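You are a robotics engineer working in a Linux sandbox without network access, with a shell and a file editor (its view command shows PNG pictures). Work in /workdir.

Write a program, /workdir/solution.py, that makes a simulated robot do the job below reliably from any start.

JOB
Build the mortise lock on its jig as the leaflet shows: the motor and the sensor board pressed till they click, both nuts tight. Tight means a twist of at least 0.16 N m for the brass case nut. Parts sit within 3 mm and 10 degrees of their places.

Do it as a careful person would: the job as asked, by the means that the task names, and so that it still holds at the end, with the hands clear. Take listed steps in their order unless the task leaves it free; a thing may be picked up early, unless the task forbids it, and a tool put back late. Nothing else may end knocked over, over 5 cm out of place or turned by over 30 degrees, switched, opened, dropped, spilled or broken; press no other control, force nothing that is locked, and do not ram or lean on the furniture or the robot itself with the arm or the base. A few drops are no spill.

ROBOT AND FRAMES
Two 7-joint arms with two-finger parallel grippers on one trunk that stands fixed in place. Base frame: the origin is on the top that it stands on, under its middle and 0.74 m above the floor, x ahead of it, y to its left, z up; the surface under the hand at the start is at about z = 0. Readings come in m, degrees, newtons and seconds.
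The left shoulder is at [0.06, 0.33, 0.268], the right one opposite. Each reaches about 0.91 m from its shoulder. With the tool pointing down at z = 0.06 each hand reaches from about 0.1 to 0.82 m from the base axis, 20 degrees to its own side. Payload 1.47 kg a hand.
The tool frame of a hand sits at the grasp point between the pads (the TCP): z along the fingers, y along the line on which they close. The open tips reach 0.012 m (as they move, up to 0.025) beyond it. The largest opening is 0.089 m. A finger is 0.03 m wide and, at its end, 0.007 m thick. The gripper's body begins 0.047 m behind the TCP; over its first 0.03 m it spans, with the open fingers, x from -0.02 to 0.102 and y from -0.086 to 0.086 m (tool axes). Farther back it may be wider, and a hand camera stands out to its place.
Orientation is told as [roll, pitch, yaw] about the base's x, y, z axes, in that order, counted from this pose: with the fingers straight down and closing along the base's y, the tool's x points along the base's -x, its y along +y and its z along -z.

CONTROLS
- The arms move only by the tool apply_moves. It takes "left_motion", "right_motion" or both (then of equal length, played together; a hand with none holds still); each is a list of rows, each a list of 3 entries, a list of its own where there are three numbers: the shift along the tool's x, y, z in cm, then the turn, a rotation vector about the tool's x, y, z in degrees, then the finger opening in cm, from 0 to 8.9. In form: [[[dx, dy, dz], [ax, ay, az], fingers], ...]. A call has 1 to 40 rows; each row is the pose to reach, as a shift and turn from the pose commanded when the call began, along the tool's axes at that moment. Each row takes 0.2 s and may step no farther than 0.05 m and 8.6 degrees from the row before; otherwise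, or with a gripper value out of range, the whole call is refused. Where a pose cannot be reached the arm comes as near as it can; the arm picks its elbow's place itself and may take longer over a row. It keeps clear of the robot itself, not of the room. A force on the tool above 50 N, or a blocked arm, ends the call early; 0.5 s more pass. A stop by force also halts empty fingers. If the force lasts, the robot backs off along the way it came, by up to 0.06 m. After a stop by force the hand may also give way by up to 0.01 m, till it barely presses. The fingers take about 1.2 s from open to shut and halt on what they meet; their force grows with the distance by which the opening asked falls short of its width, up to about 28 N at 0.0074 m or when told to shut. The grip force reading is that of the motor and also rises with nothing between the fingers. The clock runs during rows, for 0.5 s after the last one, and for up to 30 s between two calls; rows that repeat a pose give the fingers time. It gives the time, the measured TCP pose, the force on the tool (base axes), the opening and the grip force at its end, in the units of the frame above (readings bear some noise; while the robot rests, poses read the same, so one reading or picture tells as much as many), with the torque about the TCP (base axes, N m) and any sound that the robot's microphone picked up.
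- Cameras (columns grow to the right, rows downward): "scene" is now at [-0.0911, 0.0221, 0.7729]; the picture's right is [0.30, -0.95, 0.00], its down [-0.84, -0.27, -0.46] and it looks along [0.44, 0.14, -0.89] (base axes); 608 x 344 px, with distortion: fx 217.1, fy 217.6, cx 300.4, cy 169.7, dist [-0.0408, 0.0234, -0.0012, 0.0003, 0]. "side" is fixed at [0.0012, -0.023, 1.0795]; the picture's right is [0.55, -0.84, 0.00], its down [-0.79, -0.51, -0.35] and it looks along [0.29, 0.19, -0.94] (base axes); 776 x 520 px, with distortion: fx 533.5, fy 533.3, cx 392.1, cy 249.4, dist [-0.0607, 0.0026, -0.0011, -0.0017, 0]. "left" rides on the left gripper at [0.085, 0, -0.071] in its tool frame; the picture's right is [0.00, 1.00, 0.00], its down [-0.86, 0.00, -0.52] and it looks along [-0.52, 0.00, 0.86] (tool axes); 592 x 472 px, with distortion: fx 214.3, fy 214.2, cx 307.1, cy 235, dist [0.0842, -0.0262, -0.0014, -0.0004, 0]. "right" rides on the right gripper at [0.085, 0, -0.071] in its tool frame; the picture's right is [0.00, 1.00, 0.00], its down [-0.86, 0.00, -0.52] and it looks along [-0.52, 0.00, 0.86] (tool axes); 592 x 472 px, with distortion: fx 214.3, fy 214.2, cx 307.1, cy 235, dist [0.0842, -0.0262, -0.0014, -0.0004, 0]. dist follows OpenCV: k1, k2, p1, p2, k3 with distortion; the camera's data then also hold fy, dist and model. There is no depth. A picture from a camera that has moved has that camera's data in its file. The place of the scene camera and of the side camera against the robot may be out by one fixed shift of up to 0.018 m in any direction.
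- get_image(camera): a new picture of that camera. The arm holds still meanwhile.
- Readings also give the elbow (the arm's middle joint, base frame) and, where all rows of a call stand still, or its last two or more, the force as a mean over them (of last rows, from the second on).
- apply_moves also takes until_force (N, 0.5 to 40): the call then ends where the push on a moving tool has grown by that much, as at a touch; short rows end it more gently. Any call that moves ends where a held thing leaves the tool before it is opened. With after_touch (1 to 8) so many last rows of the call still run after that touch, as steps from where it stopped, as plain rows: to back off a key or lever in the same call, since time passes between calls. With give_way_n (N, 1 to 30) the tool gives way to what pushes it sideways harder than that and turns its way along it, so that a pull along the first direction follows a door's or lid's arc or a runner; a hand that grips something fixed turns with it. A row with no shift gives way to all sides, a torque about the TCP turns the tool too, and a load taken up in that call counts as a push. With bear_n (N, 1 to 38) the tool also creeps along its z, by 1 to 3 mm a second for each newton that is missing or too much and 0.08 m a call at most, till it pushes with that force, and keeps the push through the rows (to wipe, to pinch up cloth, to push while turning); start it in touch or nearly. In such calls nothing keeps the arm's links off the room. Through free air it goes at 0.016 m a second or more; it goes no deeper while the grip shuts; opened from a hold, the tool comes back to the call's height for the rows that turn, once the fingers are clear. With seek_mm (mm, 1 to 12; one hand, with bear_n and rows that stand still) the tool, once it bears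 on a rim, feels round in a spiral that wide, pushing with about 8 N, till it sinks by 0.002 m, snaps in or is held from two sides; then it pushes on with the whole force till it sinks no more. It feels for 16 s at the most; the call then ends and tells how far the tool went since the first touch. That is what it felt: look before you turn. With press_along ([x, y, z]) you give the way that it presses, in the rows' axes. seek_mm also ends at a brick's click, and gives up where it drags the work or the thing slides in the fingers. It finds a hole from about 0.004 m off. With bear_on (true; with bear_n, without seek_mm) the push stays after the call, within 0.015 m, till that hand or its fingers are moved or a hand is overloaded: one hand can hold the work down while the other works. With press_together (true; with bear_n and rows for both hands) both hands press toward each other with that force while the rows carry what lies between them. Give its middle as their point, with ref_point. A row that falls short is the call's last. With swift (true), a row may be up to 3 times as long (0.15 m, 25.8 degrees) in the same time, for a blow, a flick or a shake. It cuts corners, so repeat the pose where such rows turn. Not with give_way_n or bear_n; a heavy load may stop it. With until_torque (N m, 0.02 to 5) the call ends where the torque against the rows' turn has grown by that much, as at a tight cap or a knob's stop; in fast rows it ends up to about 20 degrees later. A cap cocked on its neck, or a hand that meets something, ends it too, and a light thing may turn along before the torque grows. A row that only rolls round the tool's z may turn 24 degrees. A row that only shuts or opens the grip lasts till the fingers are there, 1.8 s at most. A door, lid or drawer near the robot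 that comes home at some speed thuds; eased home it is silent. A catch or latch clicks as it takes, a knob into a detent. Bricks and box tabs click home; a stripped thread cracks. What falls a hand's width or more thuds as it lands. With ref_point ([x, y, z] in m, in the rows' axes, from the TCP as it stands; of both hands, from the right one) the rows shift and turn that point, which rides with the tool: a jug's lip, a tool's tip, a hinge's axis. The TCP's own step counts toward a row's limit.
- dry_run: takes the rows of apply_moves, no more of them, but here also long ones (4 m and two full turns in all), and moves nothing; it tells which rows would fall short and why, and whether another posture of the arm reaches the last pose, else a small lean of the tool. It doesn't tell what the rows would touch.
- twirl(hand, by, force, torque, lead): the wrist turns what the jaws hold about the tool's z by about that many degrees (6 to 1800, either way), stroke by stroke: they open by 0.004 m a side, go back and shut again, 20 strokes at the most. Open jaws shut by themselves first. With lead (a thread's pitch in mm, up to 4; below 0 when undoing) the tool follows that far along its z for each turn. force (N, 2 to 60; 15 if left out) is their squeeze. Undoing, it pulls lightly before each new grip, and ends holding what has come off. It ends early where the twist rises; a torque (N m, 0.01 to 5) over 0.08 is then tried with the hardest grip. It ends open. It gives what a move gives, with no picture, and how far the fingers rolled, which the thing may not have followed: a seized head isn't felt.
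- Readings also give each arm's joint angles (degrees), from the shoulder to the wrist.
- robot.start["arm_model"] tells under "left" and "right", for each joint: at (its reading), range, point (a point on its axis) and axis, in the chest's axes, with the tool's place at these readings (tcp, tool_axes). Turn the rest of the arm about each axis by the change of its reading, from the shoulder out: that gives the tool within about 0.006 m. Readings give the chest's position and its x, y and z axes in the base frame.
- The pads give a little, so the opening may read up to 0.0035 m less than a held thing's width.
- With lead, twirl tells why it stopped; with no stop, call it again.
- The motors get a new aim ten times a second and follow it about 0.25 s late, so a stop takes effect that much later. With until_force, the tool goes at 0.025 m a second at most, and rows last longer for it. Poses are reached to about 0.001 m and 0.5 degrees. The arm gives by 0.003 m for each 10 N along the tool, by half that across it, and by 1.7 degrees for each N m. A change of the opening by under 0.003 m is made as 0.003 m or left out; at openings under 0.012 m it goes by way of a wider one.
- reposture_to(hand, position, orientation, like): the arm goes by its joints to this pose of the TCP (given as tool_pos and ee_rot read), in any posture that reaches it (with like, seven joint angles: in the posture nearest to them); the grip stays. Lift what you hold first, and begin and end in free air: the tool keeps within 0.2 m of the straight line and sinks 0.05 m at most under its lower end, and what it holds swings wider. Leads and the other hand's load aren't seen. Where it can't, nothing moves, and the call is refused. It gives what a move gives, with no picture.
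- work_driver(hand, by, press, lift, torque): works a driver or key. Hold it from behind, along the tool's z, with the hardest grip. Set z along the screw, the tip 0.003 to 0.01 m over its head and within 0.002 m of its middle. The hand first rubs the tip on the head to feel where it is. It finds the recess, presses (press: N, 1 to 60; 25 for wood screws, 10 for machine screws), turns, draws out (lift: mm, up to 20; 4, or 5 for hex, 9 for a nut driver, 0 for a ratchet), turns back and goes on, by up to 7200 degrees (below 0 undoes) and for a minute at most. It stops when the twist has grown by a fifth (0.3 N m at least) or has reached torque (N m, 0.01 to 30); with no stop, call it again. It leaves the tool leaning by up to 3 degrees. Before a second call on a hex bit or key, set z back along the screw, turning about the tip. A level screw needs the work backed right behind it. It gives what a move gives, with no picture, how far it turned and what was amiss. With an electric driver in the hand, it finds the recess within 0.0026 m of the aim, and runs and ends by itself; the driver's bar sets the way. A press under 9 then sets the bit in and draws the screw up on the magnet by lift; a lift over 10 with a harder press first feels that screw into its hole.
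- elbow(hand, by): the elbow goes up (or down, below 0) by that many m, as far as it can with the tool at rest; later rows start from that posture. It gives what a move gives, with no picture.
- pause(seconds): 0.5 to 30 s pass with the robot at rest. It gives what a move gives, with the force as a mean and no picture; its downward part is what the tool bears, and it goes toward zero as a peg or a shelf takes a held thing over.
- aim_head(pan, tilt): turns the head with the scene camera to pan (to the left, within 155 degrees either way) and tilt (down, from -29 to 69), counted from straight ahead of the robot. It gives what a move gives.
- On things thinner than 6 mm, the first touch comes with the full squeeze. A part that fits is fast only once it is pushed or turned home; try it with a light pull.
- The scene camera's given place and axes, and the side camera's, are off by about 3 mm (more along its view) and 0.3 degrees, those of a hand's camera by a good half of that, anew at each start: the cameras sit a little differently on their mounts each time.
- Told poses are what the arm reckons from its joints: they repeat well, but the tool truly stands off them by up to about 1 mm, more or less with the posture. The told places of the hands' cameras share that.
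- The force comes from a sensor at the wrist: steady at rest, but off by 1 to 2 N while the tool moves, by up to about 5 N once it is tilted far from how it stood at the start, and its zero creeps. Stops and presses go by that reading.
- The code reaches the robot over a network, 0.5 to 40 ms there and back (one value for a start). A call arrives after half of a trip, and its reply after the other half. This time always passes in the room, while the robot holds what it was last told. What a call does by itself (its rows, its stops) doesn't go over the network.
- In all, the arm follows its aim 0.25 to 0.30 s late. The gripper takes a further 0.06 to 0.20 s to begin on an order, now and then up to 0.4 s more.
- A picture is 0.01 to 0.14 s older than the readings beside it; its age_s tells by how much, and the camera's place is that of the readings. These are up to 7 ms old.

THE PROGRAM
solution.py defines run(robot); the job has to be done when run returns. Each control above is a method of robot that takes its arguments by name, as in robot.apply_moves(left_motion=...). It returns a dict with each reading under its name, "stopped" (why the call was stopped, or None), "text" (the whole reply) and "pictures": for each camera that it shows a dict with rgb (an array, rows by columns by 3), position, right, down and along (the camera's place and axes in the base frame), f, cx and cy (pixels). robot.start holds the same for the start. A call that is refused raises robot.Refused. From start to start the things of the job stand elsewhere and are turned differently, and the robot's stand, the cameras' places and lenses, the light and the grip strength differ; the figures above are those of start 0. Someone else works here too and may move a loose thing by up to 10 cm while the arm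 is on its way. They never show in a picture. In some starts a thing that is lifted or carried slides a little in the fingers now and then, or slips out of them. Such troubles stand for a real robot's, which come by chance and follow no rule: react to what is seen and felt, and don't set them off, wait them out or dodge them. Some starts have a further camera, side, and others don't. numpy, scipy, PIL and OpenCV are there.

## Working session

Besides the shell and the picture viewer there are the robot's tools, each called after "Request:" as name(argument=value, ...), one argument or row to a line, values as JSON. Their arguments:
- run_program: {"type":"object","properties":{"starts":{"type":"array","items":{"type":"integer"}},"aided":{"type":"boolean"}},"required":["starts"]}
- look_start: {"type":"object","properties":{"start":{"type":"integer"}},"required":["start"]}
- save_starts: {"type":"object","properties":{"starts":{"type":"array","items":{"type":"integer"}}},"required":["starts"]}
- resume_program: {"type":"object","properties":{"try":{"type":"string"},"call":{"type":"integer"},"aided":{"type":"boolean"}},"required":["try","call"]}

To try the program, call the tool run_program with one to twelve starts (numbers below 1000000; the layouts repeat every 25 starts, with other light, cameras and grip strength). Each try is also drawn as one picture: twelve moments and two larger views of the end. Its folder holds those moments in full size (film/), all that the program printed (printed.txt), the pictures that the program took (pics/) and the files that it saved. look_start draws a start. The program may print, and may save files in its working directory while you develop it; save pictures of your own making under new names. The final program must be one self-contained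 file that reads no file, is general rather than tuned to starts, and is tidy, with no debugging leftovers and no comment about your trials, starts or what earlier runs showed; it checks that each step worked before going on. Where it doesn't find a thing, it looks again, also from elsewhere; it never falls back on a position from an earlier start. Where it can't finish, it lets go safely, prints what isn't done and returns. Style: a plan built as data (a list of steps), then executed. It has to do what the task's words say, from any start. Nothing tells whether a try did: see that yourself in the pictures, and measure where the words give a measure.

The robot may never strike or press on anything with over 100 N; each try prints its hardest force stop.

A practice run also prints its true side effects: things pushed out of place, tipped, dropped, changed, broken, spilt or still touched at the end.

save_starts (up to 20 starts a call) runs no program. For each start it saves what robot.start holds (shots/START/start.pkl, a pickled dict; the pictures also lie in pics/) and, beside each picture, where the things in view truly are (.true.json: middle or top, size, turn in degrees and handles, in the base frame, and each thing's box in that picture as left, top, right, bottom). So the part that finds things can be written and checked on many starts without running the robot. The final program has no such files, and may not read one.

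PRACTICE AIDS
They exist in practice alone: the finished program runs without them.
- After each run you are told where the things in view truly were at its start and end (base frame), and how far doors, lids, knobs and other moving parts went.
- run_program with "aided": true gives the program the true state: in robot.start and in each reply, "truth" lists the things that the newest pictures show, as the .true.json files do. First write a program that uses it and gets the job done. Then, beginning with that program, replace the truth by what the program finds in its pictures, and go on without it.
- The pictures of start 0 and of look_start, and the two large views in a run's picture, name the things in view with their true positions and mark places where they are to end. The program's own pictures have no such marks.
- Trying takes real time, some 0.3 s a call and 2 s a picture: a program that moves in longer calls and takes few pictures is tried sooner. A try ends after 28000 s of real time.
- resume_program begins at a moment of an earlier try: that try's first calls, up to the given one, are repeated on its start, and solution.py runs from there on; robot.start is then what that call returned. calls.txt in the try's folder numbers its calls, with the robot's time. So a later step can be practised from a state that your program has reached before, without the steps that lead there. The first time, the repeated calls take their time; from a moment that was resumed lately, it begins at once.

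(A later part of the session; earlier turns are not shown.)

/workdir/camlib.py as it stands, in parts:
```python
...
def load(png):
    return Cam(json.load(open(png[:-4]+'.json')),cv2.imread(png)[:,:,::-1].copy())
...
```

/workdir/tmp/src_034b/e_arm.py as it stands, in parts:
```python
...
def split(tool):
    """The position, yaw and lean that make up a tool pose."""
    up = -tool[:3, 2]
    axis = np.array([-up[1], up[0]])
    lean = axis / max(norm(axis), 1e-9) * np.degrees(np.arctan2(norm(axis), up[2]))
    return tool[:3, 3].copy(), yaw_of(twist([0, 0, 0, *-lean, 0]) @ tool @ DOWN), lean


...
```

Request:
run_program(
  starts=[12,13,14,15,16,17],
  aided=false,
)

```text
start 12: the program ran to its end; ended at 1256 s after 872 calls; force stops 0; side effects: none; picture: runs/036_start12/film.png
truly, at the start (base frame, m): brass latch bolt middle [0.411, 0.057, 0.009], turned 97.0 degrees; red bolt spring middle [0.502, 0.541, 0.006], turned -3.0 degrees; bronze follower middle [0.332, 0.468, 0.01], turned 158.0 degrees; steel dead bolt middle [0.298, 0.578, 0.009], turned 43.0 degrees; brass tumbler plate middle [0.419, 0.332, 0.018], turned -89.0 degrees; blue tumbler plate middle [0.418, 0.384, 0.018], turned -89.0 degrees; copper tumbler plate middle [0.417, 0.436, 0.018], turned -89.0 degrees; large white gear middle [0.433, -0.042, 0.008], turned -141.0 degrees; small black gear middle [0.183, -0.109, 0.008], turned 139.0 degrees; yellow spacer sleeve middle [0.24, 0.364, 0.01], turned -113.0 degrees; yellow spacer sleeve middle [0.159, 0.402, 0.01], turned 50.0 degrees; mortise case cover middle [0.485, -0.226, 0.014], turned 111.0 degrees; square handle bar middle [0.432, 0.561, 0.04], turned -89.0 degrees; brass case nut middle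 [0.253, -0.027, 0.009], turned 123.0 degrees; brass case nut middle [0.097, -0.124, 0.009], turned -108.0 degrees; worm drive motor middle [0.197, -0.195, 0.008], turned -130.0 degrees
truly, at the end (base frame, m): brass latch bolt middle [0.322, 0.24, 0.024], turned -90.0 degrees; red bolt spring middle [0.276, 0.24, 0.021], turned -90.0 degrees; bronze follower middle [0.303, 0.219, 0.025], turned -88.0 degrees; steel dead bolt middle [0.308, 0.166, 0.024], turned -90.0 degrees; brass tumbler plate middle [0.299, 0.168, 0.021], turned -90.0 degrees; blue tumbler plate middle [0.3, 0.168, 0.025], turned -90.0 degrees; copper tumbler plate middle [0.3, 0.168, 0.029], turned -90.0 degrees; large white gear middle [0.293, 0.124, 0.023], turned -111.0 degrees; yellow spacer sleeve middle [0.339, 0.206, 0.025], turned 157.0 degrees; yellow spacer sleeve middle [0.266, 0.141, 0.025], turned -56.0 degrees; mortise case cover middle [0.304, 0.169, 0.033], turned -90.0 degrees; square handle bar middle [0.303, 0.205, 0.047], turned -178.0 degrees; brass case nut middle [0.339, 0.206, 0.046], turned 69.0 degrees; brass case nut middle [0.266, 0.141, 0.046], turned 97.0 degrees; worm drive motor middle [0.297, 0.091, 0.023], turned -90.0 degrees; gear carton middle [0.65, -0.3, 0.045], turned -86.0 degrees
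The spring is fitted, at attempt 2.
The latch bolt has slid in the fingers.
The latch bolt is fitted, at attempt 1.
Setback: the dead bolt slipped in the fingers.
The dead bolt is fitted, at attempt 2.
The follower is fitted, at attempt 1.
The brass tumbler is fitted, at attempt 1.
The blue tumbler is fitted, at attempt 1.
The copper tumbler is fitted, at attempt 1.
The sensor board is fitted, at attempt 1.
The motor is fitted, at attempt 1.
The black gear is fitted, at attempt 1.
The white gear is fitted, at attempt 1.
The sleeve is fitted, at attempt 1.
The sleeve is fitted, at attempt 2.
Setback: the cover slipped in the fingers.
Setback: the cover slipped in the fingers.
The cover is fitted, at attempt 3.
The nut is fitted, at attempt 1.
The nut is fitted, at attempt 1.
The bar is fitted, at attempt 1.

start 13: the program ran to its end; ended at 1153 s after 807 calls; force stops 0; side effects: none; picture: runs/036_start13/film.png
truly, at the start (base frame, m): brass latch bolt middle [0.21, 0.343, 0.009], turned -17.0 degrees; red bolt spring middle [0.286, 0.37, 0.006], turned -174.0 degrees; bronze follower middle [0.205, 0.255, 0.01], turned -7.0 degrees; steel dead bolt middle [0.235, 0.501, 0.009], turned -116.0 degrees; brass tumbler plate middle [0.418, 0.334, 0.018], turned -81.0 degrees; blue tumbler plate middle [0.41, 0.386, 0.018], turned -81.0 degrees; copper tumbler plate middle [0.402, 0.437, 0.018], turned -81.0 degrees; large white gear middle [0.415, 0.115, 0.008], turned -171.0 degrees; small black gear middle [0.142, 0.114, 0.008], turned -69.0 degrees; yellow spacer sleeve middle [0.425, 0.483, 0.018], turned 11.0 degrees; yellow spacer sleeve middle [0.493, 0.633, 0.01], turned -92.0 degrees; mortise case cover middle [0.443, -0.164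, 0.014], turned 27.0 degrees; square handle bar middle [0.401, 0.562, 0.04], turned -81.0 degrees; brass case nut middle [0.295, -0.032, 0.009], turned -68.0 degrees; brass case nut middle [0.216, 0.169, 0.009], turned -35.0 degrees; worm drive motor middle [0.202, -0.085, 0.008], turned 136.0 degrees
truly, at the end (base frame, m): brass latch bolt middle [0.322, 0.24, 0.024], turned -90.0 degrees; red bolt spring middle [0.276, 0.241, 0.021], turned 90.0 degrees; bronze follower middle [0.304, 0.219, 0.025], turned -90.0 degrees; steel dead bolt middle [0.309, 0.165, 0.024], turned -90.0 degrees; brass tumbler plate middle [0.299, 0.168, 0.021], turned -91.0 degrees; blue tumbler plate middle [0.3, 0.168, 0.025], turned -91.0 degrees; copper tumbler plate middle [0.3, 0.168, 0.029], turned -90.0 degrees; large white gear middle [0.293, 0.124, 0.023], turned -157.0 degrees; small black gear middle [0.319, 0.108, 0.023], turned -99.0 degrees; yellow spacer sleeve middle [0.266, 0.141, 0.025], turned 89.0 degrees; mortise case cover middle [0.304, 0.171, 0.033], turned -90.0 degrees; square handle bar middle [0.304, 0.206, 0.047], turned -90.0 degrees; brass case nut middle [0.266, 0.141, 0.046], turned -136.0 degrees; brass case nut middle [0.339, 0.206, 0.046], turned -178.0 degrees; worm drive motor middle [0.297, 0.091, 0.023], turned -90.0 degrees; bolt sensor board middle [0.344, 0.124, 0.023], turned -91.0 degrees
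The spring is fitted, at attempt 1.
The latch bolt is fitted, at attempt 2.
The dead bolt is fitted, at attempt 1.
The follower is fitted, at attempt 1.
The brass tumbler is fitted, at attempt 1.
The blue tumbler is fitted, at attempt 1.
The copper tumbler is fitted, at attempt 1.
The sensor board is fitted, at attempt 1.
The motor is fitted, at attempt 1.
The black gear is fitted, at attempt 1.
The white gear is fitted, at attempt 1.
The sleeve is fitted, at attempt 1.
The sleeve is fitted, at attempt 1.
The cover is fitted, at attempt 1.
The nut is fitted, at attempt 1.
The nut is fitted, at attempt 1.
The bar is fitted, at attempt 1.

start 14: the program ran to its end; ended at 1105 s after 796 calls; force stops 0; side effects: none; picture: runs/036_start14/film.png
truly, at the start (base frame, m): brass latch bolt middle [0.442, 0.217, 0.009], turned -98.0 degrees; red bolt spring middle [0.288, 0.691, 0.006], turned -122.0 degrees; bronze follower middle [0.177, 0.464, 0.01], turned 152.0 degrees; steel dead bolt middle [0.235, 0.553, 0.009], turned 157.0 degrees; brass tumbler plate middle [0.383, 0.338, 0.018], turned -89.0 degrees; blue tumbler plate middle [0.382, 0.39, 0.018], turned -89.0 degrees; copper tumbler plate middle [0.381, 0.442, 0.018], turned -89.0 degrees; large white gear middle [0.181, -0.066, 0.008], turned -107.0 degrees; small black gear middle [0.341, -0.018, 0.008], turned -135.0 degrees; yellow spacer sleeve middle [0.357, 0.676, 0.01], turned -160.0 degrees; yellow spacer sleeve middle [0.553, 0.435, 0.01], turned -2.0 degrees; mortise case cover middle [0.477, -0.185, 0.014], turned -99.0 degrees; square handle bar middle [0.397, 0.566, 0.04], turned -89.0 degrees; brass case nut middle [0.19, 0.232, 0.009], turned -172.0 degrees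; brass case nut middle [0.332, -0.069, 0.009], turned 154.0 degrees; worm drive motor middle [0.298, -0.207, 0.008], turned -78.0 degrees
truly, at the end (base frame, m): brass latch bolt middle [0.322, 0.24, 0.024], turned -90.0 degrees; red bolt spring middle [0.276, 0.241, 0.021], turned 90.0 degrees; bronze follower middle [0.304, 0.219, 0.025], turned -91.0 degrees; steel dead bolt middle [0.309, 0.166, 0.024], turned -90.0 degrees; brass tumbler plate middle [0.3, 0.168, 0.021], turned -90.0 degrees; blue tumbler plate middle [0.3, 0.168, 0.025], turned -90.0 degrees; copper tumbler plate middle [0.299, 0.168, 0.029], turned -90.0 degrees; large white gear middle [0.294, 0.124, 0.023], turned -45.0 degrees; small black gear middle [0.318, 0.108, 0.023], turned 165.0 degrees; yellow spacer sleeve middle [0.339, 0.206, 0.025], turned 155.0 degrees; yellow spacer sleeve middle [0.266, 0.141, 0.025], turned -18.0 degrees; mortise case cover middle [0.304, 0.17, 0.033], turned -90.0 degrees; square handle bar middle [0.304, 0.206, 0.047], turned 179.0 degrees; brass case nut middle [0.339, 0.206, 0.046], turned 137.0 degrees; brass case nut middle [0.266, 0.141, 0.046], turned 90.0 degrees; worm drive motor middle [0.297, 0.091, 0.023], turned -90.0 degrees
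The spring is fitted, at attempt 1.
The latch bolt is fitted, at attempt 1.
The dead bolt is fitted, at attempt 1.
The follower is fitted, at attempt 2.
The brass tumbler is fitted, at attempt 1.
The blue tumbler is fitted, at attempt 1.
The copper tumbler is fitted, at attempt 1.
The sensor board is fitted, at attempt 1.
The motor is fitted, at attempt 2.
The black gear is fitted, at attempt 1.
The white gear is fitted, at attempt 1.
The sleeve is fitted, at attempt 1.
The sleeve is fitted, at attempt 1.
The cover is fitted, at attempt 1.
The nut is fitted, at attempt 2.
The nut is fitted, at attempt 1.
The bar is fitted, at attempt 1.

start 15: the program ran to its end; ended at 1144 s after 771 calls; force stops 0; side effects: none; picture: runs/036_start15/film.png
truly, at the start (base frame, m): brass latch bolt middle [0.177, 0.261, 0.009], turned 81.0 degrees; red bolt spring middle [0.297, 0.416, 0.006], turned 96.0 degrees; bronze follower middle [0.518, 0.403, 0.01], turned -66.0 degrees; steel dead bolt middle [0.111, 0.505, 0.009], turned -66.0 degrees; brass tumbler plate middle [0.415, 0.352, 0.018], turned -90.0 degrees; blue tumbler plate middle [0.415, 0.404, 0.018], turned -90.0 degrees; copper tumbler plate middle [0.415, 0.456, 0.018], turned -90.0 degrees; large white gear middle [0.406, 0.067, 0.008], turned 46.0 degrees; small black gear middle [0.206, -0.194, 0.008], turned 159.0 degrees; yellow spacer sleeve middle [0.502, 0.483, 0.01], turned 8.0 degrees; yellow spacer sleeve middle [0.474, 0.19, 0.01], turned -140.0 degrees; mortise case cover middle [0.453, -0.265, 0.014], turned -73.0 degrees; square handle bar middle [0.433, 0.58, 0.04], turned -90.0 degrees; brass case nut middle [0.213, 0.137, 0.009], turned 78.0 degrees; brass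 case nut middle [0.259, 0.008, 0.009], turned -100.0 degrees; worm drive motor middle [0.351, -0.016, 0.008], turned 177.0 degrees
truly, at the end (base frame, m): brass latch bolt middle [0.322, 0.24, 0.024], turned -90.0 degrees; red bolt spring middle [0.277, 0.239, 0.021], turned 90.0 degrees; bronze follower middle [0.303, 0.219, 0.025], turned -91.0 degrees; steel dead bolt middle [0.309, 0.166, 0.024], turned -90.0 degrees; brass tumbler plate middle [0.299, 0.169, 0.021], turned -90.0 degrees; blue tumbler plate middle [0.3, 0.168, 0.025], turned -90.0 degrees; copper tumbler plate middle [0.3, 0.168, 0.029], turned -90.0 degrees; large white gear middle [0.293, 0.124, 0.023], turned 47.0 degrees; small black gear middle [0.319, 0.108, 0.023], turned 113.0 degrees; yellow spacer sleeve middle [0.34, 0.206, 0.025], turned 38.0 degrees; mortise case cover middle [0.304, 0.17, 0.033], turned -90.0 degrees; square handle bar middle [0.303, 0.206, 0.047], turned -180.0 degrees; brass case nut middle [0.339, 0.206, 0.046], turned -66.0 degrees; brass case nut middle [0.266, 0.141, 0.046], turned -161.0 degrees; worm drive motor middle [0.297, 0.091, 0.023], turned -91.0 degrees; bolt sensor board middle [0.344, 0.124, 0.023], turned -90.0 degrees
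The spring is fitted, at attempt 1.
The latch bolt is fitted, at attempt 2.
The dead bolt is fitted, at attempt 1.
The follower is fitted, at attempt 1.
The brass tumbler is fitted, at attempt 1.
The blue tumbler is fitted, at attempt 1.
The copper tumbler is fitted, at attempt 1.
The sensor board is fitted, at attempt 1.
The motor is fitted, at attempt 1.
The black gear is fitted, at attempt 1.
The white gear is fitted, at attempt 1.
The sleeve is fitted, at attempt 1.
The sleeve is fitted, at attempt 1.
The cover is fitted, at attempt 1.
The nut is fitted, at attempt 1.
Setback: the nut does not get tight.
The nut is fitted, at attempt 2.
The bar is fitted, at attempt 1.

start 16: the program ran to its end; ended at 1214 s after 888 calls; force stops 0; side effects: none; picture: runs/036_start16/film.png
truly, at the start (base frame, m): brass latch bolt middle [0.277, 0.464, 0.009], turned 31.0 degrees; red bolt spring middle [0.184, 0.443, 0.006], turned 111.0 degrees; bronze follower middle [0.204, 0.291, 0.01], turned -146.0 degrees; steel dead bolt middle [0.249, 0.608, 0.009], turned 116.0 degrees; brass tumbler plate middle [0.443, 0.312, 0.018], turned -88.0 degrees; blue tumbler plate middle [0.441, 0.364, 0.018], turned -88.0 degrees; copper tumbler plate middle [0.439, 0.416, 0.018], turned -88.0 degrees; large white gear middle [0.408, -0.066, 0.008], turned -99.0 degrees; small black gear middle [0.075, 0.015, 0.008], turned -62.0 degrees; yellow spacer sleeve middle [0.365, 0.552, 0.01], turned -138.0 degrees; yellow spacer sleeve middle [0.453, 0.455, 0.018], turned -86.0 degrees; mortise case cover middle [0.339, -0.264, 0.014], turned -80.0 degrees; square handle bar middle [0.453, 0.541, 0.04], turned -88.0 degrees; brass case nut middle [0.407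, 0.212, 0.009], turned 115.0 degrees; brass case nut middle [0.587, -0.09, 0.009], turned 148.0 degrees; worm drive motor middle [0.376, 0.014, 0.008], turned -89.0 degrees
truly, at the end (base frame, m): brass latch bolt middle [0.322, 0.24, 0.024], turned -91.0 degrees; red bolt spring middle [0.276, 0.239, 0.021], turned 90.0 degrees; bronze follower middle [0.303, 0.22, 0.025], turned -90.0 degrees; steel dead bolt middle [0.308, 0.166, 0.024], turned -90.0 degrees; brass tumbler plate middle [0.299, 0.168, 0.021], turned -90.0 degrees; blue tumbler plate middle [0.299, 0.168, 0.025], turned -90.0 degrees; copper tumbler plate middle [0.299, 0.168, 0.029], turned -89.0 degrees; small black gear middle [0.318, 0.108, 0.023], turned -72.0 degrees; yellow spacer sleeve middle [0.34, 0.206, 0.025], turned -167.0 degrees; yellow spacer sleeve middle [0.266, 0.141, 0.025], turned -111.0 degrees; mortise case cover middle [0.304, 0.171, 0.033], turned -90.0 degrees; square handle bar middle [0.304, 0.206, 0.047], turned -90.0 degrees; brass case nut middle [0.266, 0.141, 0.046], turned 48.0 degrees; brass case nut middle [0.339, 0.206, 0.046], turned 97.0 degrees; worm drive motor middle [0.297, 0.091, 0.023], turned -90.0 degrees; bolt sensor board middle [0.344, 0.124, 0.023], turned -90.0 degrees
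The spring is fitted, at attempt 3.
The latch bolt is fitted, at attempt 1.
The dead bolt is fitted, at attempt 1.
The follower is fitted, at attempt 2.
The brass tumbler is fitted, at attempt 1.
The blue tumbler is fitted, at attempt 1.
The copper tumbler is fitted, at attempt 1.
The sensor board is fitted, at attempt 1.
The motor is fitted, at attempt 1.
Setback: there is no free way for the left hand.
The black gear is fitted, at attempt 3.
The white gear is fitted, at attempt 1.
The sleeve is fitted, at attempt 1.
The sleeve is fitted, at attempt 1.
The cover is fitted, at attempt 1.
The nut is fitted, at attempt 2.
The nut is fitted, at attempt 1.
The bar is fitted, at attempt 1.

start 17: the program ran to its end; ended at 1063 s after 747 calls; force stops 0; side effects: none; picture: runs/036_start17/film.png
truly, at the start (base frame, m): brass latch bolt middle [0.233, 0.526, 0.009], turned 13.0 degrees; red bolt spring middle [0.532, 0.53, 0.006], turned 6.0 degrees; bronze follower middle [0.153, 0.215, 0.01], turned -99.0 degrees; steel dead bolt middle [0.249, 0.352, 0.009], turned -7.0 degrees; brass tumbler plate middle [0.429, 0.38, 0.018], turned -87.0 degrees; blue tumbler plate middle [0.426, 0.432, 0.018], turned -87.0 degrees; copper tumbler plate middle [0.423, 0.484, 0.018], turned -87.0 degrees; large white gear middle [0.39, -0.015, 0.008], turned -46.0 degrees; small black gear middle [0.312, -0.135, 0.008], turned -104.0 degrees; yellow spacer sleeve middle [0.411, 0.22, 0.01], turned -89.0 degrees; yellow spacer sleeve middle [0.531, 0.477, 0.01], turned 32.0 degrees; mortise case cover middle [0.431, -0.164, 0.014], turned -87.0 degrees; square handle bar middle [0.434, 0.608, 0.04], turned -87.0 degrees; brass case nut middle [0.465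, 0.11, 0.009], turned 110.0 degrees; brass case nut middle [0.23, -0.01, 0.009], turned 106.0 degrees; worm drive motor middle [0.337, -0.062, 0.008], turned 0.0 degrees
truly, at the end (base frame, m): brass latch bolt middle [0.321, 0.24, 0.024], turned -90.0 degrees; red bolt spring middle [0.277, 0.24, 0.021], turned 89.0 degrees; bronze follower middle [0.303, 0.219, 0.025], turned -90.0 degrees; steel dead bolt middle [0.308, 0.166, 0.024], turned -90.0 degrees; brass tumbler plate middle [0.3, 0.168, 0.021], turned -91.0 degrees; blue tumbler plate middle [0.299, 0.168, 0.025], turned -90.0 degrees; copper tumbler plate middle [0.299, 0.168, 0.029], turned -90.0 degrees; large white gear middle [0.293, 0.124, 0.023], turned -16.0 degrees; small black gear middle [0.318, 0.108, 0.023], turned -149.0 degrees; yellow spacer sleeve middle [0.266, 0.14, 0.025], turned -134.0 degrees; yellow spacer sleeve middle [0.339, 0.206, 0.025], turned 31.0 degrees; mortise case cover middle [0.304, 0.17, 0.033], turned -90.0 degrees; square handle bar middle [0.303, 0.206, 0.047], turned -180.0 degrees; brass case nut middle [0.266, 0.141, 0.046], turned 39.0 degrees; brass case nut middle [0.339, 0.206, 0.046], turned 53.0 degrees; worm drive motor middle [0.297, 0.091, 0.023], turned -90.0 degrees
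The spring is fitted, at attempt 2.
The latch bolt is fitted, at attempt 1.
The dead bolt is fitted, at attempt 1.
The follower is fitted, at attempt 2.
The brass tumbler is fitted, at attempt 1.
The blue tumbler is fitted, at attempt 1.
The copper tumbler is fitted, at attempt 1.
The sensor board is fitted, at attempt 1.
The motor is fitted, at attempt 1.
The black gear is fitted, at attempt 1.
The white gear is fitted, at attempt 1.
The sleeve is fitted, at attempt 1.
The sleeve is fitted, at attempt 1.
The cover is fitted, at attempt 1.
The nut is fitted, at attempt 1.
The nut is fitted, at attempt 1.
The bar is fitted, at attempt 1.
```

```bash
cd /workdir; for s in 12 13 14 15 16 17; do echo == $s; grep twirl runs/036_start$s/calls.txt | tr '\n' ';'; echo; done; sed -n 655,735p runs/036_start15/calls.txt | tr '\n' ';'; ls runs/036_start15/pics | tail -40 | tr '\n' ' '
```

```text
== 12
777 938.9 s twirl;779 1003.0 s twirl;781 1030.7 s twirl;819 1135.0 s twirl;821 1203.5 s twirl;
== 13
719 835.0 s twirl;721 898.4 s twirl;723 926.7 s twirl;757 1015.5 s twirl;759 1080.8 s twirl;761 1108.2 s twirl;
== 14
703 770.9 s twirl;705 836.0 s twirl;707 865.7 s twirl;742 954.7 s twirl;744 1018.9 s twirl;746 1056.6 s twirl;
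== 15
650 754.6 s twirl;652 818.3 s twirl;654 846.2 s twirl;688 933.2 s twirl;690 997.2 s twirl;692 1026.7 s twirl;724 1098.5 s twirl;
== 16
798 895.2 s twirl;800 958.1 s twirl;802 985.9 s twirl;837 1076.3 s twirl;839 1141.3 s twirl;841 1168.5 s twirl;
== 17
655 745.5 s twirl;657 808.8 s twirl;659 836.7 s twirl;694 924.5 s twirl;696 988.0 s twirl;698 1015.7 s twirl;
655 847.6 s apply_moves;656 848.8 s apply_moves;657 848.8 s dry_run;658 849.8 s apply_moves;659 849.8 s get_image;660 849.9 s dry_run;661 851.0 s apply_moves;662 851.0 s get_image;663 851.8 s dry_run;664 852.9 s apply_moves;665 853.0 s dry_run;666 853.1 s dry_run;667 855.6 s apply_moves;668 856.5 s elbow;669 856.5 s get_image;670 856.6 s dry_run;671 857.9 s apply_moves;672 857.9 s get_image;673 860.0 s apply_moves;674 861.6 s apply_moves;675 863.0 s apply_moves;676 863.0 s get_image;677 864.0 s apply_moves;678 865.1 s apply_moves;679 865.1 s dry_run;680 865.2 s dry_run;681 868.2 s apply_moves;682 869.1 s elbow;683 869.1 s get_image;684 869.1 s dry_run;685 870.3 s apply_moves;686 870.3 s get_image;687 872.9 s apply_moves;688 933.2 s twirl;689 936.1 s apply_moves;690 997.2 s twirl;691 1000.1 s apply_moves;692 1026.7 s twirl;693 1028.1 s apply_moves;694 1029.2 s apply_moves;695 1029.2 s dry_run;696 1030.8 s apply_moves;697 1032.8 s apply_moves;698 1032.8 s dry_run;699 1035.4 s apply_moves;700 1036.4 s elbow;701 1036.4 s get_image;702 1036.5 s dry_run;703 1039.7 s apply_moves;704 1040.5 s elbow;705 1040.5 s get_image;706 1040.6 s dry_run;707 1043.7 s apply_moves;708 1044.9 s elbow;709 1044.9 s get_image;710 1050.7 s dry_run;711 1052.2 s apply_moves;712 1052.3 s dry_run;713 1052.3 s dry_run;714 1058.1 s apply_moves;715 1059.1 s elbow;716 1059.1 s get_image;717 1059.1 s dry_run;718 1060.3 s apply_moves;719 1060.3 s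 get_image;720 1062.7 s apply_moves;721 1064.1 s apply_moves;722 1065.4 s apply_moves;723 1065.4 s get_image;724 1098.5 s twirl;725 1099.9 s apply_moves;726 1101.1 s apply_moves;727 1101.1 s dry_run;728 1102.1 s apply_moves;729 1102.1 s get_image;730 1102.2 s dry_run;731 1103.3 s apply_moves;732 1103.3 s get_image;733 1103.5 s dry_run;734 1104.9 s apply_moves;735 1104.9 s dry_run;720_left.json 720_left.png 723_left.json 723_left.png 728_left.json 728_left.png 735_left.json 735_left.png 738_left.json 738_left.png 755_left.json 755_left.png 759_left.json 759_left.png 763_left.json 763_left.png 771_left.json 771_left.png 774_left.json 774_left.png 778_left.json 778_left.png 784_left.json 784_left.png 787_left.json 787_left.png 794_left.json 794_left.png 797_left.json 797_left.png 801_left.json 801_left.png 808_left.json 808_left.png 811_left.json 811_left.png 819_left.json 819_left.png 822_left.json 822_left.png 
```

```bash
cd /workdir && cat mont.py
```

```text
import sys,cv2,numpy as np
def mont(files,cols,scale=1.0,out='tmp/m.png'):
    ims=[cv2.imread(f) if isinstance(f,str) else f for f in files]
    ims=[i for i in ims if i is not None]
    ims=[cv2.resize(i,None,fx=scale,fy=scale,interpolation=cv2.INTER_CUBIC if scale>1 else cv2.INTER_AREA) for i in ims]
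    h=max(i.shape[0] for i in ims);w=max(i.shape[1] for i in ims)
    rows=(len(ims)+cols-1)//cols
    M=np.zeros((rows*h,cols*w,3),np.uint8)
    for k,i in enumerate(ims):
        M[k//cols*h:k//cols*h+i.shape[0],k%cols*w:k%cols*w+i.shape[1]]=i
    cv2.imwrite(out,M)
if __name__=='__main__':
    mont(sys.argv[4:],int(sys.argv[2]),float(sys.argv[3]),sys.argv[1])
```

```bash
cd /workdir && cat > solution.py <<'E'
def run(robot):
    print(robot.start['text'])
    print({k: v for k, v in robot.start.items() if k not in ('pictures', 'text', 'arm_model', 'truth')})
E
ls runs/036_start12/pics | grep png | tr '\n' ' ' | tail -c 1500
```

```text
268_left.png 271_left.png 280_left.png 283_left.png 290_left.png 293_left.png 298_left.png 305_left.png 308_left.png 320_left.png 323_left.png 331_left.png 334_left.png 338_left.png 345_left.png 348_left.png 357_left.png 360_left.png 367_left.png 370_left.png 374_left.png 382_left.png 385_left.png 393_left.png 396_left.png 404_left.png 407_left.png 411_left.png 418_left.png 421_left.png 430_left.png 433_left.png 440_left.png 443_left.png 447_left.png 455_left.png 458_left.png 478_right.png 481_right.png 485_right.png 492_right.png 495_right.png 522_left.png 525_left.png 529_left.png 537_left.png 540_left.png 548_left.png 551_left.png 558_left.png 561_left.png 566_left.png 572_left.png 575_left.png 583_left.png 586_left.png 594_left.png 597_left.png 601_left.png 608_left.png 611_left.png 619_left.png 622_left.png 629_left.png 632_left.png 636_left.png 642_left.png 654_left.png 657_left.png 662_left.png 669_left.png 672_left.png 680_left.png 683_left.png 689_left.png 692_left.png 697_left.png 713_right.png 717_right.png 721_right.png 733_left.png 736_left.png 740_left.png 754_right.png 758_right.png 762_right.png 773_left.png 776_left.png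 781_left.png 788_left.png 791_left.png 799_left.png 802_left.png 809_left.png 812_left.png 816_left.png 823_left.png 827_left.png 841_left.png 844_left.png 854_right.png 857_right.png 862_right.png 869_right.png 872_right.png 884_right.png 887_right.png 896_left.png 899_left.png 903_left.png 910_left.png 913_left.png 921_left.png 924_left.png 
```

Request:
resume_program(
  try="036_start15",
  call=692,
)

```text
start 15: the program ran to its end; ended at 1027 s after 0 calls; force stops 0; side effects: case nut is still touched; picture: runs/037_start15/film.png
truly, at the start (base frame, m): brass latch bolt middle [0.177, 0.261, 0.009], turned 81.0 degrees; red bolt spring middle [0.297, 0.416, 0.006], turned 96.0 degrees; bronze follower middle [0.518, 0.403, 0.01], turned -66.0 degrees; steel dead bolt middle [0.111, 0.505, 0.009], turned -66.0 degrees; brass tumbler plate middle [0.415, 0.352, 0.018], turned -90.0 degrees; blue tumbler plate middle [0.415, 0.404, 0.018], turned -90.0 degrees; copper tumbler plate middle [0.415, 0.456, 0.018], turned -90.0 degrees; large white gear middle [0.406, 0.067, 0.008], turned 46.0 degrees; small black gear middle [0.206, -0.194, 0.008], turned 159.0 degrees; yellow spacer sleeve middle [0.502, 0.483, 0.01], turned 8.0 degrees; yellow spacer sleeve middle [0.474, 0.19, 0.01], turned -140.0 degrees; mortise case cover middle [0.453, -0.265, 0.014], turned -73.0 degrees; square handle bar middle [0.433, 0.58, 0.04], turned -90.0 degrees; brass case nut middle [0.213, 0.137, 0.009], turned 78.0 degrees; brass case nut middle [0.259, 0.008, 0.009], turned -100.0 degrees; worm drive motor middle [0.351, -0.016, 0.008], turned 177.0 degrees
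truly, at the end (base frame, m): brass latch bolt middle [0.322, 0.24, 0.024], turned -90.0 degrees; red bolt spring middle [0.277, 0.239, 0.021], turned 90.0 degrees; bronze follower middle [0.303, 0.219, 0.025], turned -91.0 degrees; steel dead bolt middle [0.309, 0.166, 0.024], turned -90.0 degrees; brass tumbler plate middle [0.299, 0.169, 0.021], turned -90.0 degrees; blue tumbler plate middle [0.3, 0.168, 0.025], turned -90.0 degrees; copper tumbler plate middle [0.3, 0.168, 0.029], turned -90.0 degrees; large white gear middle [0.293, 0.124, 0.023], turned 47.0 degrees; small black gear middle [0.319, 0.108, 0.023], turned 113.0 degrees; yellow spacer sleeve middle [0.34, 0.206, 0.025], turned 38.0 degrees; yellow spacer sleeve middle [0.266, 0.141, 0.025], turned 174.0 degrees; mortise case cover middle [0.304, 0.17, 0.033], turned -90.0 degrees; square handle bar middle [0.433, 0.58, 0.04], turned -90.0 degrees; brass case nut middle [0.339, 0.206, 0.046], turned -66.0 degrees; brass case nut middle [0.266, 0.141, 0.047], turned -63.0 degrees; worm drive motor middle [0.297, 0.091, 0.023], turned -91.0 degrees
t: 1026.7
left_tool_pos: [0.2652, 0.1413, 0.0795]
left_ee_rot: [0.8, 0.7, 116.9]
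left_ft_force: [0.2, -0.2, 1.1]
left_mean force: [0.38, -0.2, 1.1]
left_moment: [-0.01, 0.05, 0.05]
left_opening: 0.0
left_grip_force: 23.0
left_joint angles: [54.5, -22.5, -14.3, 166.3, -7.7, 35.5, -15.7]
left_elbow: [0.0332, 0.391, 0.558]
right_tool_pos: [0.3287, -0.4005, 0.2486]
right_ee_rot: [-0.2, -0.3, 164.9]
right_ft_force: [0.1, 1.4, 0.1]
right_mean force: [-0.02, 1.38, 0.14]
right_moment: [-0.19, 0.0, -0.02]
right_opening: 0.0497
right_grip_force: 0.0
right_joint angles: [-5.6, -40.0, -7.5, 147.5, -4.8, 72.7, 5.3]
right_elbow: [-0.0889, -0.3221, 0.5261]
chest position: [0.0002, 0.0001, 0.2679]
chest axes: [[1.0, 0.0, 0.0], [0.0, 1.0, 0.0], [0.0, 0.0, 1.0]]
head pan, tilt: [14.6, 59.9]
fingers rolled: 62.0
strokes: 2
stopped: the grip shut on nothing
{'stopped': 'the grip shut on nothing', 't': 1026.7, 'left_tool_pos': [0.2652, 0.1413, 0.0795], 'left_ee_rot': [0.8, 0.7, 116.9], 'left_ft_force': [0.2, -0.2, 1.1], 'left_mean force': [0.38, -0.2, 1.1], 'left_moment': [-0.01, 0.05, 0.05], 'left_opening': 0.0, 'left_grip_force': 23.0, 'left_joint angles': [54.5, -22.5, -14.3, 166.3, -7.7, 35.5, -15.7], 'left_elbow': [0.0332, 0.391, 0.558], 'right_tool_pos': [0.3287, -0.4005, 0.2486], 'right_ee_rot': [-0.2, -0.3, 164.9], 'right_ft_force': [0.1, 1.4, 0.1], 'right_mean force': [-0.02, 1.38, 0.14], 'right_moment': [-0.19, 0.0, -0.02], 'right_opening': 0.0497, 'right_grip_force': 0.0, 'right_joint angles': [-5.6, -40.0, -7.5, 147.5, -4.8, 72.7, 5.3], 'right_elbow': [-0.0889, -0.3221, 0.5261], 'chest position': [0.0002, 0.0001, 0.2679], 'chest axes': [[1.0, 0.0, 0.0], [0.0, 1.0, 0.0], [0.0, 0.0, 1.0]], 'head pan, tilt': [14.6, 59.9], 'fingers rolled': 62.0, 'strokes': 2}
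```

```bash
cd /workdir && cp tmp/final_036.py solution.py && grep -n "twirl" src/*.py dev.py | head; for r in runs/03[34]_start*; do echo $r; grep -a -i "twirl" $r/printed.txt | cut -c1-260; done | head -90
```

```text
src/e_arm.py:209:    def twirl(self, by, **how):
src/e_arm.py:211:        stopped = self.read(self.robot.twirl(hand=self.side, by=by, **how))['stopped']
src/h_job.py:328:            stopped = arm.twirl(1800, force=15, torque=NUT_TORQUE, lead=1.0)
src/h_job.py:330:            trace('note', 'twirled', self.height(arm), rolled, stopped, arm.heard)
runs/033_start34
runs/033_start50
runs/033_start52
runs/033_start55
runs/033_start58
runs/033_start61
runs/034_start51
runs/034_start53
runs/034_start54
runs/034_start56
runs/034_start57
runs/034_start60
```

```bash
cd /workdir && python - <<'E'
import json,glob,os,re
for r in ['036_start15','036_start12','036_start14']:
    print(r)
    fs=sorted(glob.glob(f'runs/{r}/pics/*.json'),key=lambda f:int(os.path.basename(f).split('_')[0]))
    for f in fs[-24:]:
        d=json.load(open(f))
        print(os.path.basename(f),[round(1000*x,1) for x in d['position']],[round(x,2) for x in d['along']])
E
```

```text
036_start15
694_left.json [322.0, 194.7, 166.7] [0.45, 0.26, -0.85]
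697_left.json [266.0, 162.4, 167.3] [0.44, 0.26, -0.86]
710_left.json [271.3, 152.5, 151.3] [0.4, 0.32, -0.86]
713_left.json [322.6, 193.3, 151.3] [0.4, 0.32, -0.86]
720_left.json [259.6, -12.3, 145.5] [-0.01, 0.52, -0.85]
723_left.json [259.0, -77.8, 137.1] [-0.01, 0.52, -0.85]
728_left.json [258.3, -77.8, 107.6] [0.0, 0.52, -0.85]
735_left.json [245.8, 135.5, 167.5] [0.5, 0.13, -0.86]
738_left.json [182.6, 120.1, 159.3] [0.5, 0.13, -0.86]
755_left.json [207.5, 78.3, 171.3] [0.35, 0.38, -0.85]
759_left.json [327.8, 83.3, 172.0] [-0.38, 0.35, -0.85]
763_left.json [322.9, 203.6, 171.7] [-0.35, -0.38, -0.86]
771_left.json [248.3, 130.4, 175.7] [0.44, 0.26, -0.86]
774_left.json [190.9, 98.7, 175.6] [0.45, 0.26, -0.86]
778_left.json [191.6, 97.9, 145.2] [0.45, 0.26, -0.86]
784_left.json [272.1, 55.7, 151.1] [-0.04, 0.52, -0.85]
787_left.json [267.2, 120.8, 150.5] [-0.04, 0.52, -0.85]
794_left.json [452.7, 580.2, 180.8] [-0.52, -0.03, -0.85]
797_left.json [518.2, 582.4, 180.3] [-0.52, -0.02, -0.86]
801_left.json [517.8, 580.9, 150.6] [-0.52, -0.01, -0.86]
808_left.json [302.2, 186.1, 194.1] [0.0, 0.52, -0.85]
811_left.json [301.1, 120.7, 194.8] [0.01, 0.52, -0.86]
819_left.json [302.4, 121.1, 189.6] [0.0, 0.52, -0.86]
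822_left.json [302.3, 186.3, 189.5] [-0.0, 0.52, -0.86]
036_start12
791_left.json [388.4, 164.9, 167.3] [-0.52, 0.01, -0.86]
799_left.json [386.8, 165.1, 166.9] [-0.52, -0.0, -0.86]
802_left.json [322.5, 165.8, 166.5] [-0.51, -0.0, -0.86]
809_left.json [253.9, -48.3, 136.2] [-0.0, 0.52, -0.85]
812_left.json [253.9, -113.2, 137.0] [-0.0, 0.52, -0.85]
816_left.json [253.4, -112.6, 108.1] [-0.0, 0.52, -0.86]
823_left.json [321.3, 194.5, 167.2] [0.45, 0.26, -0.86]
827_left.json [265.2, 163.0, 167.9] [0.45, 0.26, -0.86]
841_left.json [287.6, 137.1, 157.5] [0.31, 0.42, -0.85]
844_left.json [326.3, 190.0, 158.0] [0.31, 0.42, -0.85]
854_right.json [117.3, -124.7, 138.8] [-0.52, 0.0, -0.85]
857_right.json [181.9, -124.3, 138.6] [-0.52, 0.0, -0.85]
862_right.json [182.0, -124.4, 109.0] [-0.52, -0.0, -0.85]
869_right.json [246.5, 135.9, 168.7] [0.5, 0.13, -0.86]
872_right.json [184.1, 118.2, 168.7] [0.5, 0.14, -0.86]
884_right.json [345.1, 170.6, 160.4] [-0.48, -0.18, -0.86]
887_right.json [284.9, 147.7, 159.8] [-0.47, -0.18, -0.86]
896_left.json [451.8, 563.0, 180.6] [-0.51, -0.06, -0.86]
899_left.json [515.7, 571.5, 181.2] [-0.51, -0.06, -0.86]
903_left.json [517.1, 565.0, 151.6] [-0.52, -0.03, -0.86]
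910_left.json [304.5, 185.7, 196.6] [-0.02, 0.52, -0.86]
913_left.json [305.4, 119.7, 196.6] [-0.01, 0.52, -0.86]
921_left.json [304.9, 120.4, 191.0] [-0.01, 0.52, -0.86]
924_left.json [303.6, 185.5, 190.8] [-0.01, 0.52, -0.86]
036_start14
710_left.json [281.0, 179.2, 104.1] [-0.62, 0.36, -0.69]
714_left.json [272.9, 184.4, 74.1] [-0.62, 0.36, -0.69]
720_left.json [248.2, 46.4, 104.1] [-0.36, 0.62, -0.69]
732_left.json [191.2, 111.5, 145.7] [0.26, 0.45, -0.85]
735_left.json [158.0, 55.2, 137.2] [0.26, 0.45, -0.85]
739_left.json [159.5, 56.2, 107.8] [0.26, 0.45, -0.86]
747_left.json [323.0, 196.1, 159.6] [0.45, 0.26, -0.85]
750_left.json [266.8, 163.1, 159.4] [0.45, 0.26, -0.85]
764_left.json [265.2, 166.2, 156.9] [0.46, 0.24, -0.85]
767_left.json [322.4, 197.2, 157.9] [0.46, 0.24, -0.85]
774_left.json [332.4, -88.3, 137.7] [-0.0, 0.52, -0.86]
777_left.json [332.8, -153.6, 137.2] [-0.0, 0.52, -0.86]
782_left.json [333.7, -153.7, 107.8] [-0.0, 0.52, -0.86]
789_left.json [249.2, 134.5, 167.2] [0.5, 0.14, -0.86]
792_left.json [186.5, 117.8, 159.5] [0.5, 0.14, -0.86]
806_left.json [206.3, 80.9, 157.5] [0.37, 0.37, -0.85]
809_left.json [253.3, 126.6, 158.0] [0.37, 0.37, -0.85]
816_left.json [419.0, 565.0, 181.2] [-0.51, -0.04, -0.86]
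819_left.json [484.4, 570.1, 181.4] [-0.51, -0.04, -0.86]
824_left.json [483.8, 567.2, 150.9] [-0.52, -0.0, -0.86]
831_left.json [303.8, 185.8, 194.7] [0.01, 0.52, -0.86]
834_left.json [302.1, 120.7, 194.8] [0.01, 0.52, -0.86]
843_left.json [303.9, 121.0, 187.7] [0.01, 0.52, -0.86]
846_left.json [304.5, 185.8, 188.4] [0.01, 0.52, -0.86]
```

```bash
cd /workdir && cat tr.sh bs.sh; ls runs/034_start51 | head -20; grep -a -r -h "twirled" runs/03[34]_start*/*.txt runs/03[34]_start*/*.log 2>/dev/null | head -80 | cut -c1-200
```

```text
#!/bin/bash
# usage: tr.sh RUN [from-pattern] [lines] [all]
f=$(ls -d /workdir/runs/$1 /workdir/runs/$1* 2>/dev/null|head -1)/trace.txt
awk -v p="${2:-=====}" '$0~p{f=1} f' $f | if [ -z "$4" ]; then grep -v " cand \|found\|play" ; else grep -v " cand \|found"; fi | awk '!(/ dry / && prev) {print} {prev=/ dry /}' | sed 's/  */ /g; s/np.float64//g; s/array//g' | cut -c1-${W:-190} | head -${3:-60}
#!/bin/bash
# batch summary
for d in /workdir/runs/$1_start*; do
echo "== $(basename $d) $(tail -1 $d/trace.txt) $(cat $d/printed.txt 2>/dev/null | head -c 200)"
awk '/=====/{s=$4" "$5" "$6} /SETBACK|NOTHING|Traceback|repostured|laid early/{sub(/^\[/,""); print "   ",$1,"("s")",$4,$5,$6,$7,$8,$9,$10,$11,$12,$13}' $d/trace.txt | cut -c1-120 | head -${2:-14}
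echo "    pressed:" $(grep "note pressed" $d/trace.txt | sed 's/.*note pressed//; s/[][]//g' | awk '{printf "%.1f/%.0fN/%s ", $1,$4,($0~/snap/?"snap":"NONE")}') " nuts:" $(grep "note twirled" $d/trace.txt | grep -v None | sed 's/.*note twirled//' | awk '{printf "%.1f/%d/%s ", $1,$2,($0~/torque asked/?"tight":$0)}') " heard:" $(grep -o "'heard': '[^']*'" $d/trace.txt | sort | uniq -c | tr -s ' \n' ' ')
done
calls.txt
film
film.png
fit_01_spring.jpg
fit_02_latch_bolt.jpg
fit_03_dead_bolt.jpg
fit_04_dead_bolt.jpg
fit_05_follower.jpg
fit_06_brass_tumbler.jpg
fit_07_blue_tumbler.jpg
fit_08_copper_tumbler.jpg
fit_09_sensor_board.jpg
fit_10_motor.jpg
fit_11_black_gear.jpg
fit_12_white_gear.jpg
fit_13_sleeve.jpg
fit_14_sleeve.jpg
fit_15_sleeve.jpg
fit_16_cover.jpg
fit_17_nut.jpg
[726 910s] note twirled 26.28837253487314 970.0 None 
[728 974s] note twirled 23.19252368881881 1940.0 None 
[730 1002s] note twirled 22.685728589021267 2145.0 the twist at the wrist rose to the torque asked for 
[764 1089s] note twirled 26.279587253255436 980.0 None 
[766 1153s] note twirled 23.579715428015078 1960.0 None 
[768 1181s] note twirled 22.68238877698066 2147.0 the twist at the wrist rose to the torque asked for 
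[820 1018s] note twirled 26.54900940323369 930.0 None 
[822 1083s] note twirled 23.553136606973958 1900.0 None 
[824 1120s] note twirled 22.752946573322774 2153.0 the twist at the wrist rose to the torque asked for 
[858 1211s] note twirled 25.7135520868611 980.0 None 
[860 1275s] note twirled 22.7083361312501 1960.0 None 
[862 1302s] note twirled 22.60625970621082 2146.0 the twist at the wrist rose to the torque asked for 
[664 808s] note twirled 27.12949333541571 930.0 None 
[666 871s] note twirled 24.025710115768092 1900.0 None 
[668 907s] note twirled 22.324408826789742 2153.0 the twist at the wrist rose to the torque asked for 
[701 995s] note twirled 26.629258103055307 980.0 None 
[703 1059s] note twirled 23.12675081599597 1960.0 None 
[705 1087s] note twirled 23.22861954222339 2147.0 the twist at the wrist rose to the torque asked for 
[664 770s] note twirled 27.003619317734525 930.0 None 
[666 833s] note twirled 23.300272019052954 1900.0 None 
[668 861s] note twirled 22.69678596805528 2103.0 the twist at the wrist rose to the torque asked for 
[703 950s] note twirled 26.462735808607327 980.0 None 
[705 1015s] note twirled 22.86177352140954 1960.0 None 
[707 1044s] note twirled 22.465288020381628 2145.0 the twist at the wrist rose to the torque asked for 
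[637 742s] note twirled 26.948567122774058 970.0 None 
[639 805s] note twirled 23.747033112859803 1940.0 None 
[641 833s] note twirled 23.24482970631174 2151.0 the twist at the wrist rose to the torque asked for 
[676 922s] note twirled 27.92164305455291 980.0 None 
[678 990s] note twirled 25.016826120043774 1960.0 None 
[680 1018s] note twirled 23.6186392710324 2153.0 the twist at the wrist rose to the torque asked for 
[641 761s] note twirled 25.136445652764962 970.0 None 
[643 826s] note twirled 22.93296738449873 1940.0 None 
[645 854s] note twirled 22.33080627550769 2143.0 the twist at the wrist rose to the torque asked for 
[680 947s] note twirled 26.151124974906516 980.0 None 
[682 1013s] note twirled 23.245171262213624 1960.0 None 
[684 1041s] note twirled 22.747834161976364 2146.0 the twist at the wrist rose to the torque asked for 
[680 809s] note twirled 26.222196925383876 970.0 None 
[682 874s] note twirled 23.22094191196568 1940.0 None 
[684 902s] note twirled 22.118779874843284 2141.0 the twist at the wrist rose to the torque asked for 
[754 1033s] note twirled 26.189227458484567 980.0 None 
[756 1098s] note twirled 22.8786893703354 1960.0 None 
[758 1126s] note twirled 22.181234083272194 2144.0 the twist at the wrist rose to the torque asked for 
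[736 857s] note twirled 25.827479099475077 930.0 None 
[738 920s] note twirled 23.630974375492286 1900.0 None 
[740 948s] note twirled 22.731308608765346 2103.0 the twist at the wrist rose to the torque asked for 
[775 1037s] note twirled 25.660008392272708 980.0 None 
[777 1101s] note twirled 24.264578145528233 1960.0 None 
[779 1128s] note twirled 23.953282121047707 2145.0 the twist at the wrist rose to the torque asked for 
[645 744s] note twirled 27.17495427678046 970.0 None 
[647 808s] note twirled 23.87322632330668 1940.0 None 
[649 836s] note twirled 23.67365505445217 2148.0 the twist at the wrist rose to the torque asked for 
[683 924s] note twirled 26.37029719471674 980.0 None 
[685 989s] note twirled 23.66840642264033 1960.0 None 
[687 1016s] note twirled 23.46765648474564 2144.0 the twist at the wrist rose to the torque asked for 
[728 836s] note twirled 25.997952527945813 970.0 None 
[730 899s] note twirled 23.599736797142057 1940.0 None 
[732 926s] note twirled 22.395214866932022 2144.0 the twist at the wrist rose to the torque asked for 
[836 1104s] note twirled 23.736959708356565 1210.0 None 
[838 1172s] note twirled 20.237002549691844 2144.0 the twist at the wrist rose to the torque asked for 
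[706 814s] note twirled 25.8130511670469 920.0 None 
[708 877s] note twirled 22.214248535892878 1890.0 None 
[710 913s] note twirled 21.71372134347137 2142.0 the twist at the wrist rose to the torque asked for 
[744 1004s] note twirled 25.595071275462523 980.0 None 
[746 1069s] note twirled 23.096141403310014 1960.0 None 
[748 1098s] note twirled 22.894256440063664 2144.0 the twist at the wrist rose to the torque asked for 
[723 833s] note twirled 25.255667865858342 970.0 None 
[725 898s] note twirled 22.449968466503655 1940.0 None 
[727 926s] note twirled 22.151163487134916 2142.0 the twist at the wrist rose to the torque asked for 
[762 1014s] note twirled 25.518553947640598 980.0 None 
[764 1079s] note twirled 22.1160097023143 1960.0 None 
[766 1107s] note twirled 21.81466830952708 2144.0 the twist at the wrist rose to the torque asked for 
```

```bash
cd /workdir && p=runs/036_start12/pics; python mont.py tmp/m.png 4 0.66 $p/713_right.png $p/721_right.png $p/733_left.png $p/736_left.png $p/740_left.png $p/754_right.png $p/758_right.png $p/762_right.png $p/773_left.png $p/781_left.png $p/788_left.png $p/799_left.png; sed -n 655,765p runs/036_start12/calls.txt | grep -v dry_run | tr '\n' ';'
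```

```text
655 713.3 s apply_moves;657 714.9 s apply_moves;659 722.3 s apply_moves;660 723.7 s elbow;661 725.7 s apply_moves;663 728.3 s apply_moves;664 729.1 s elbow;665 729.1 s get_image;667 732.4 s apply_moves;668 733.2 s elbow;669 733.2 s get_image;671 736.5 s apply_moves;672 737.3 s elbow;673 737.3 s get_image;675 752.6 s apply_moves;676 753.6 s elbow;678 755.0 s apply_moves;682 763.5 s apply_moves;683 764.9 s elbow;684 764.9 s get_image;686 766.1 s apply_moves;687 766.1 s get_image;688 768.5 s apply_moves;689 769.8 s apply_moves;690 771.0 s apply_moves;691 771.0 s get_image;692 772.0 s apply_moves;693 772.6 s apply_moves;694 773.6 s apply_moves;696 775.2 s apply_moves;698 784.4 s apply_moves;699 785.2 s apply_moves;700 786.3 s elbow;702 788.7 s apply_moves;703 789.6 s elbow;704 789.6 s get_image;706 792.8 s apply_moves;707 793.7 s elbow;708 793.7 s get_image;710 796.9 s apply_moves;711 797.9 s elbow;712 797.9 s get_image;714 813.1 s apply_moves;715 814.4 s elbow;717 815.8 s apply_moves;721 824.4 s apply_moves;722 825.5 s elbow;723 825.5 s get_image;725 826.7 s apply_moves;726 826.7 s get_image;727 829.0 s apply_moves;728 830.4 s apply_moves;729 831.8 s apply_moves;730 831.8 s get_image;731 832.9 s apply_moves;732 834.1 s apply_moves;735 839.5 s apply_moves;736 840.4 s elbow;737 840.4 s get_image;739 841.7 s apply_moves;740 841.7 s get_image;741 848.4 s apply_moves;742 849.4 s apply_moves;743 850.8 s apply_moves;744 851.9 s apply_moves;745 853.1 s apply_moves;747 854.1 s apply_moves;748 854.1 s get_image;750 855.4 s apply_moves;751 855.4 s get_image;753 857.2 s apply_moves;756 860.5 s apply_moves;757 861.4 s elbow;758 861.4 s get_image;760 862.6 s apply_moves;761 862.6 s get_image;762 864.8 s apply_moves;763 866.1 s apply_moves;764 867.5 s apply_moves;765 867.5 s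 get_image;
```

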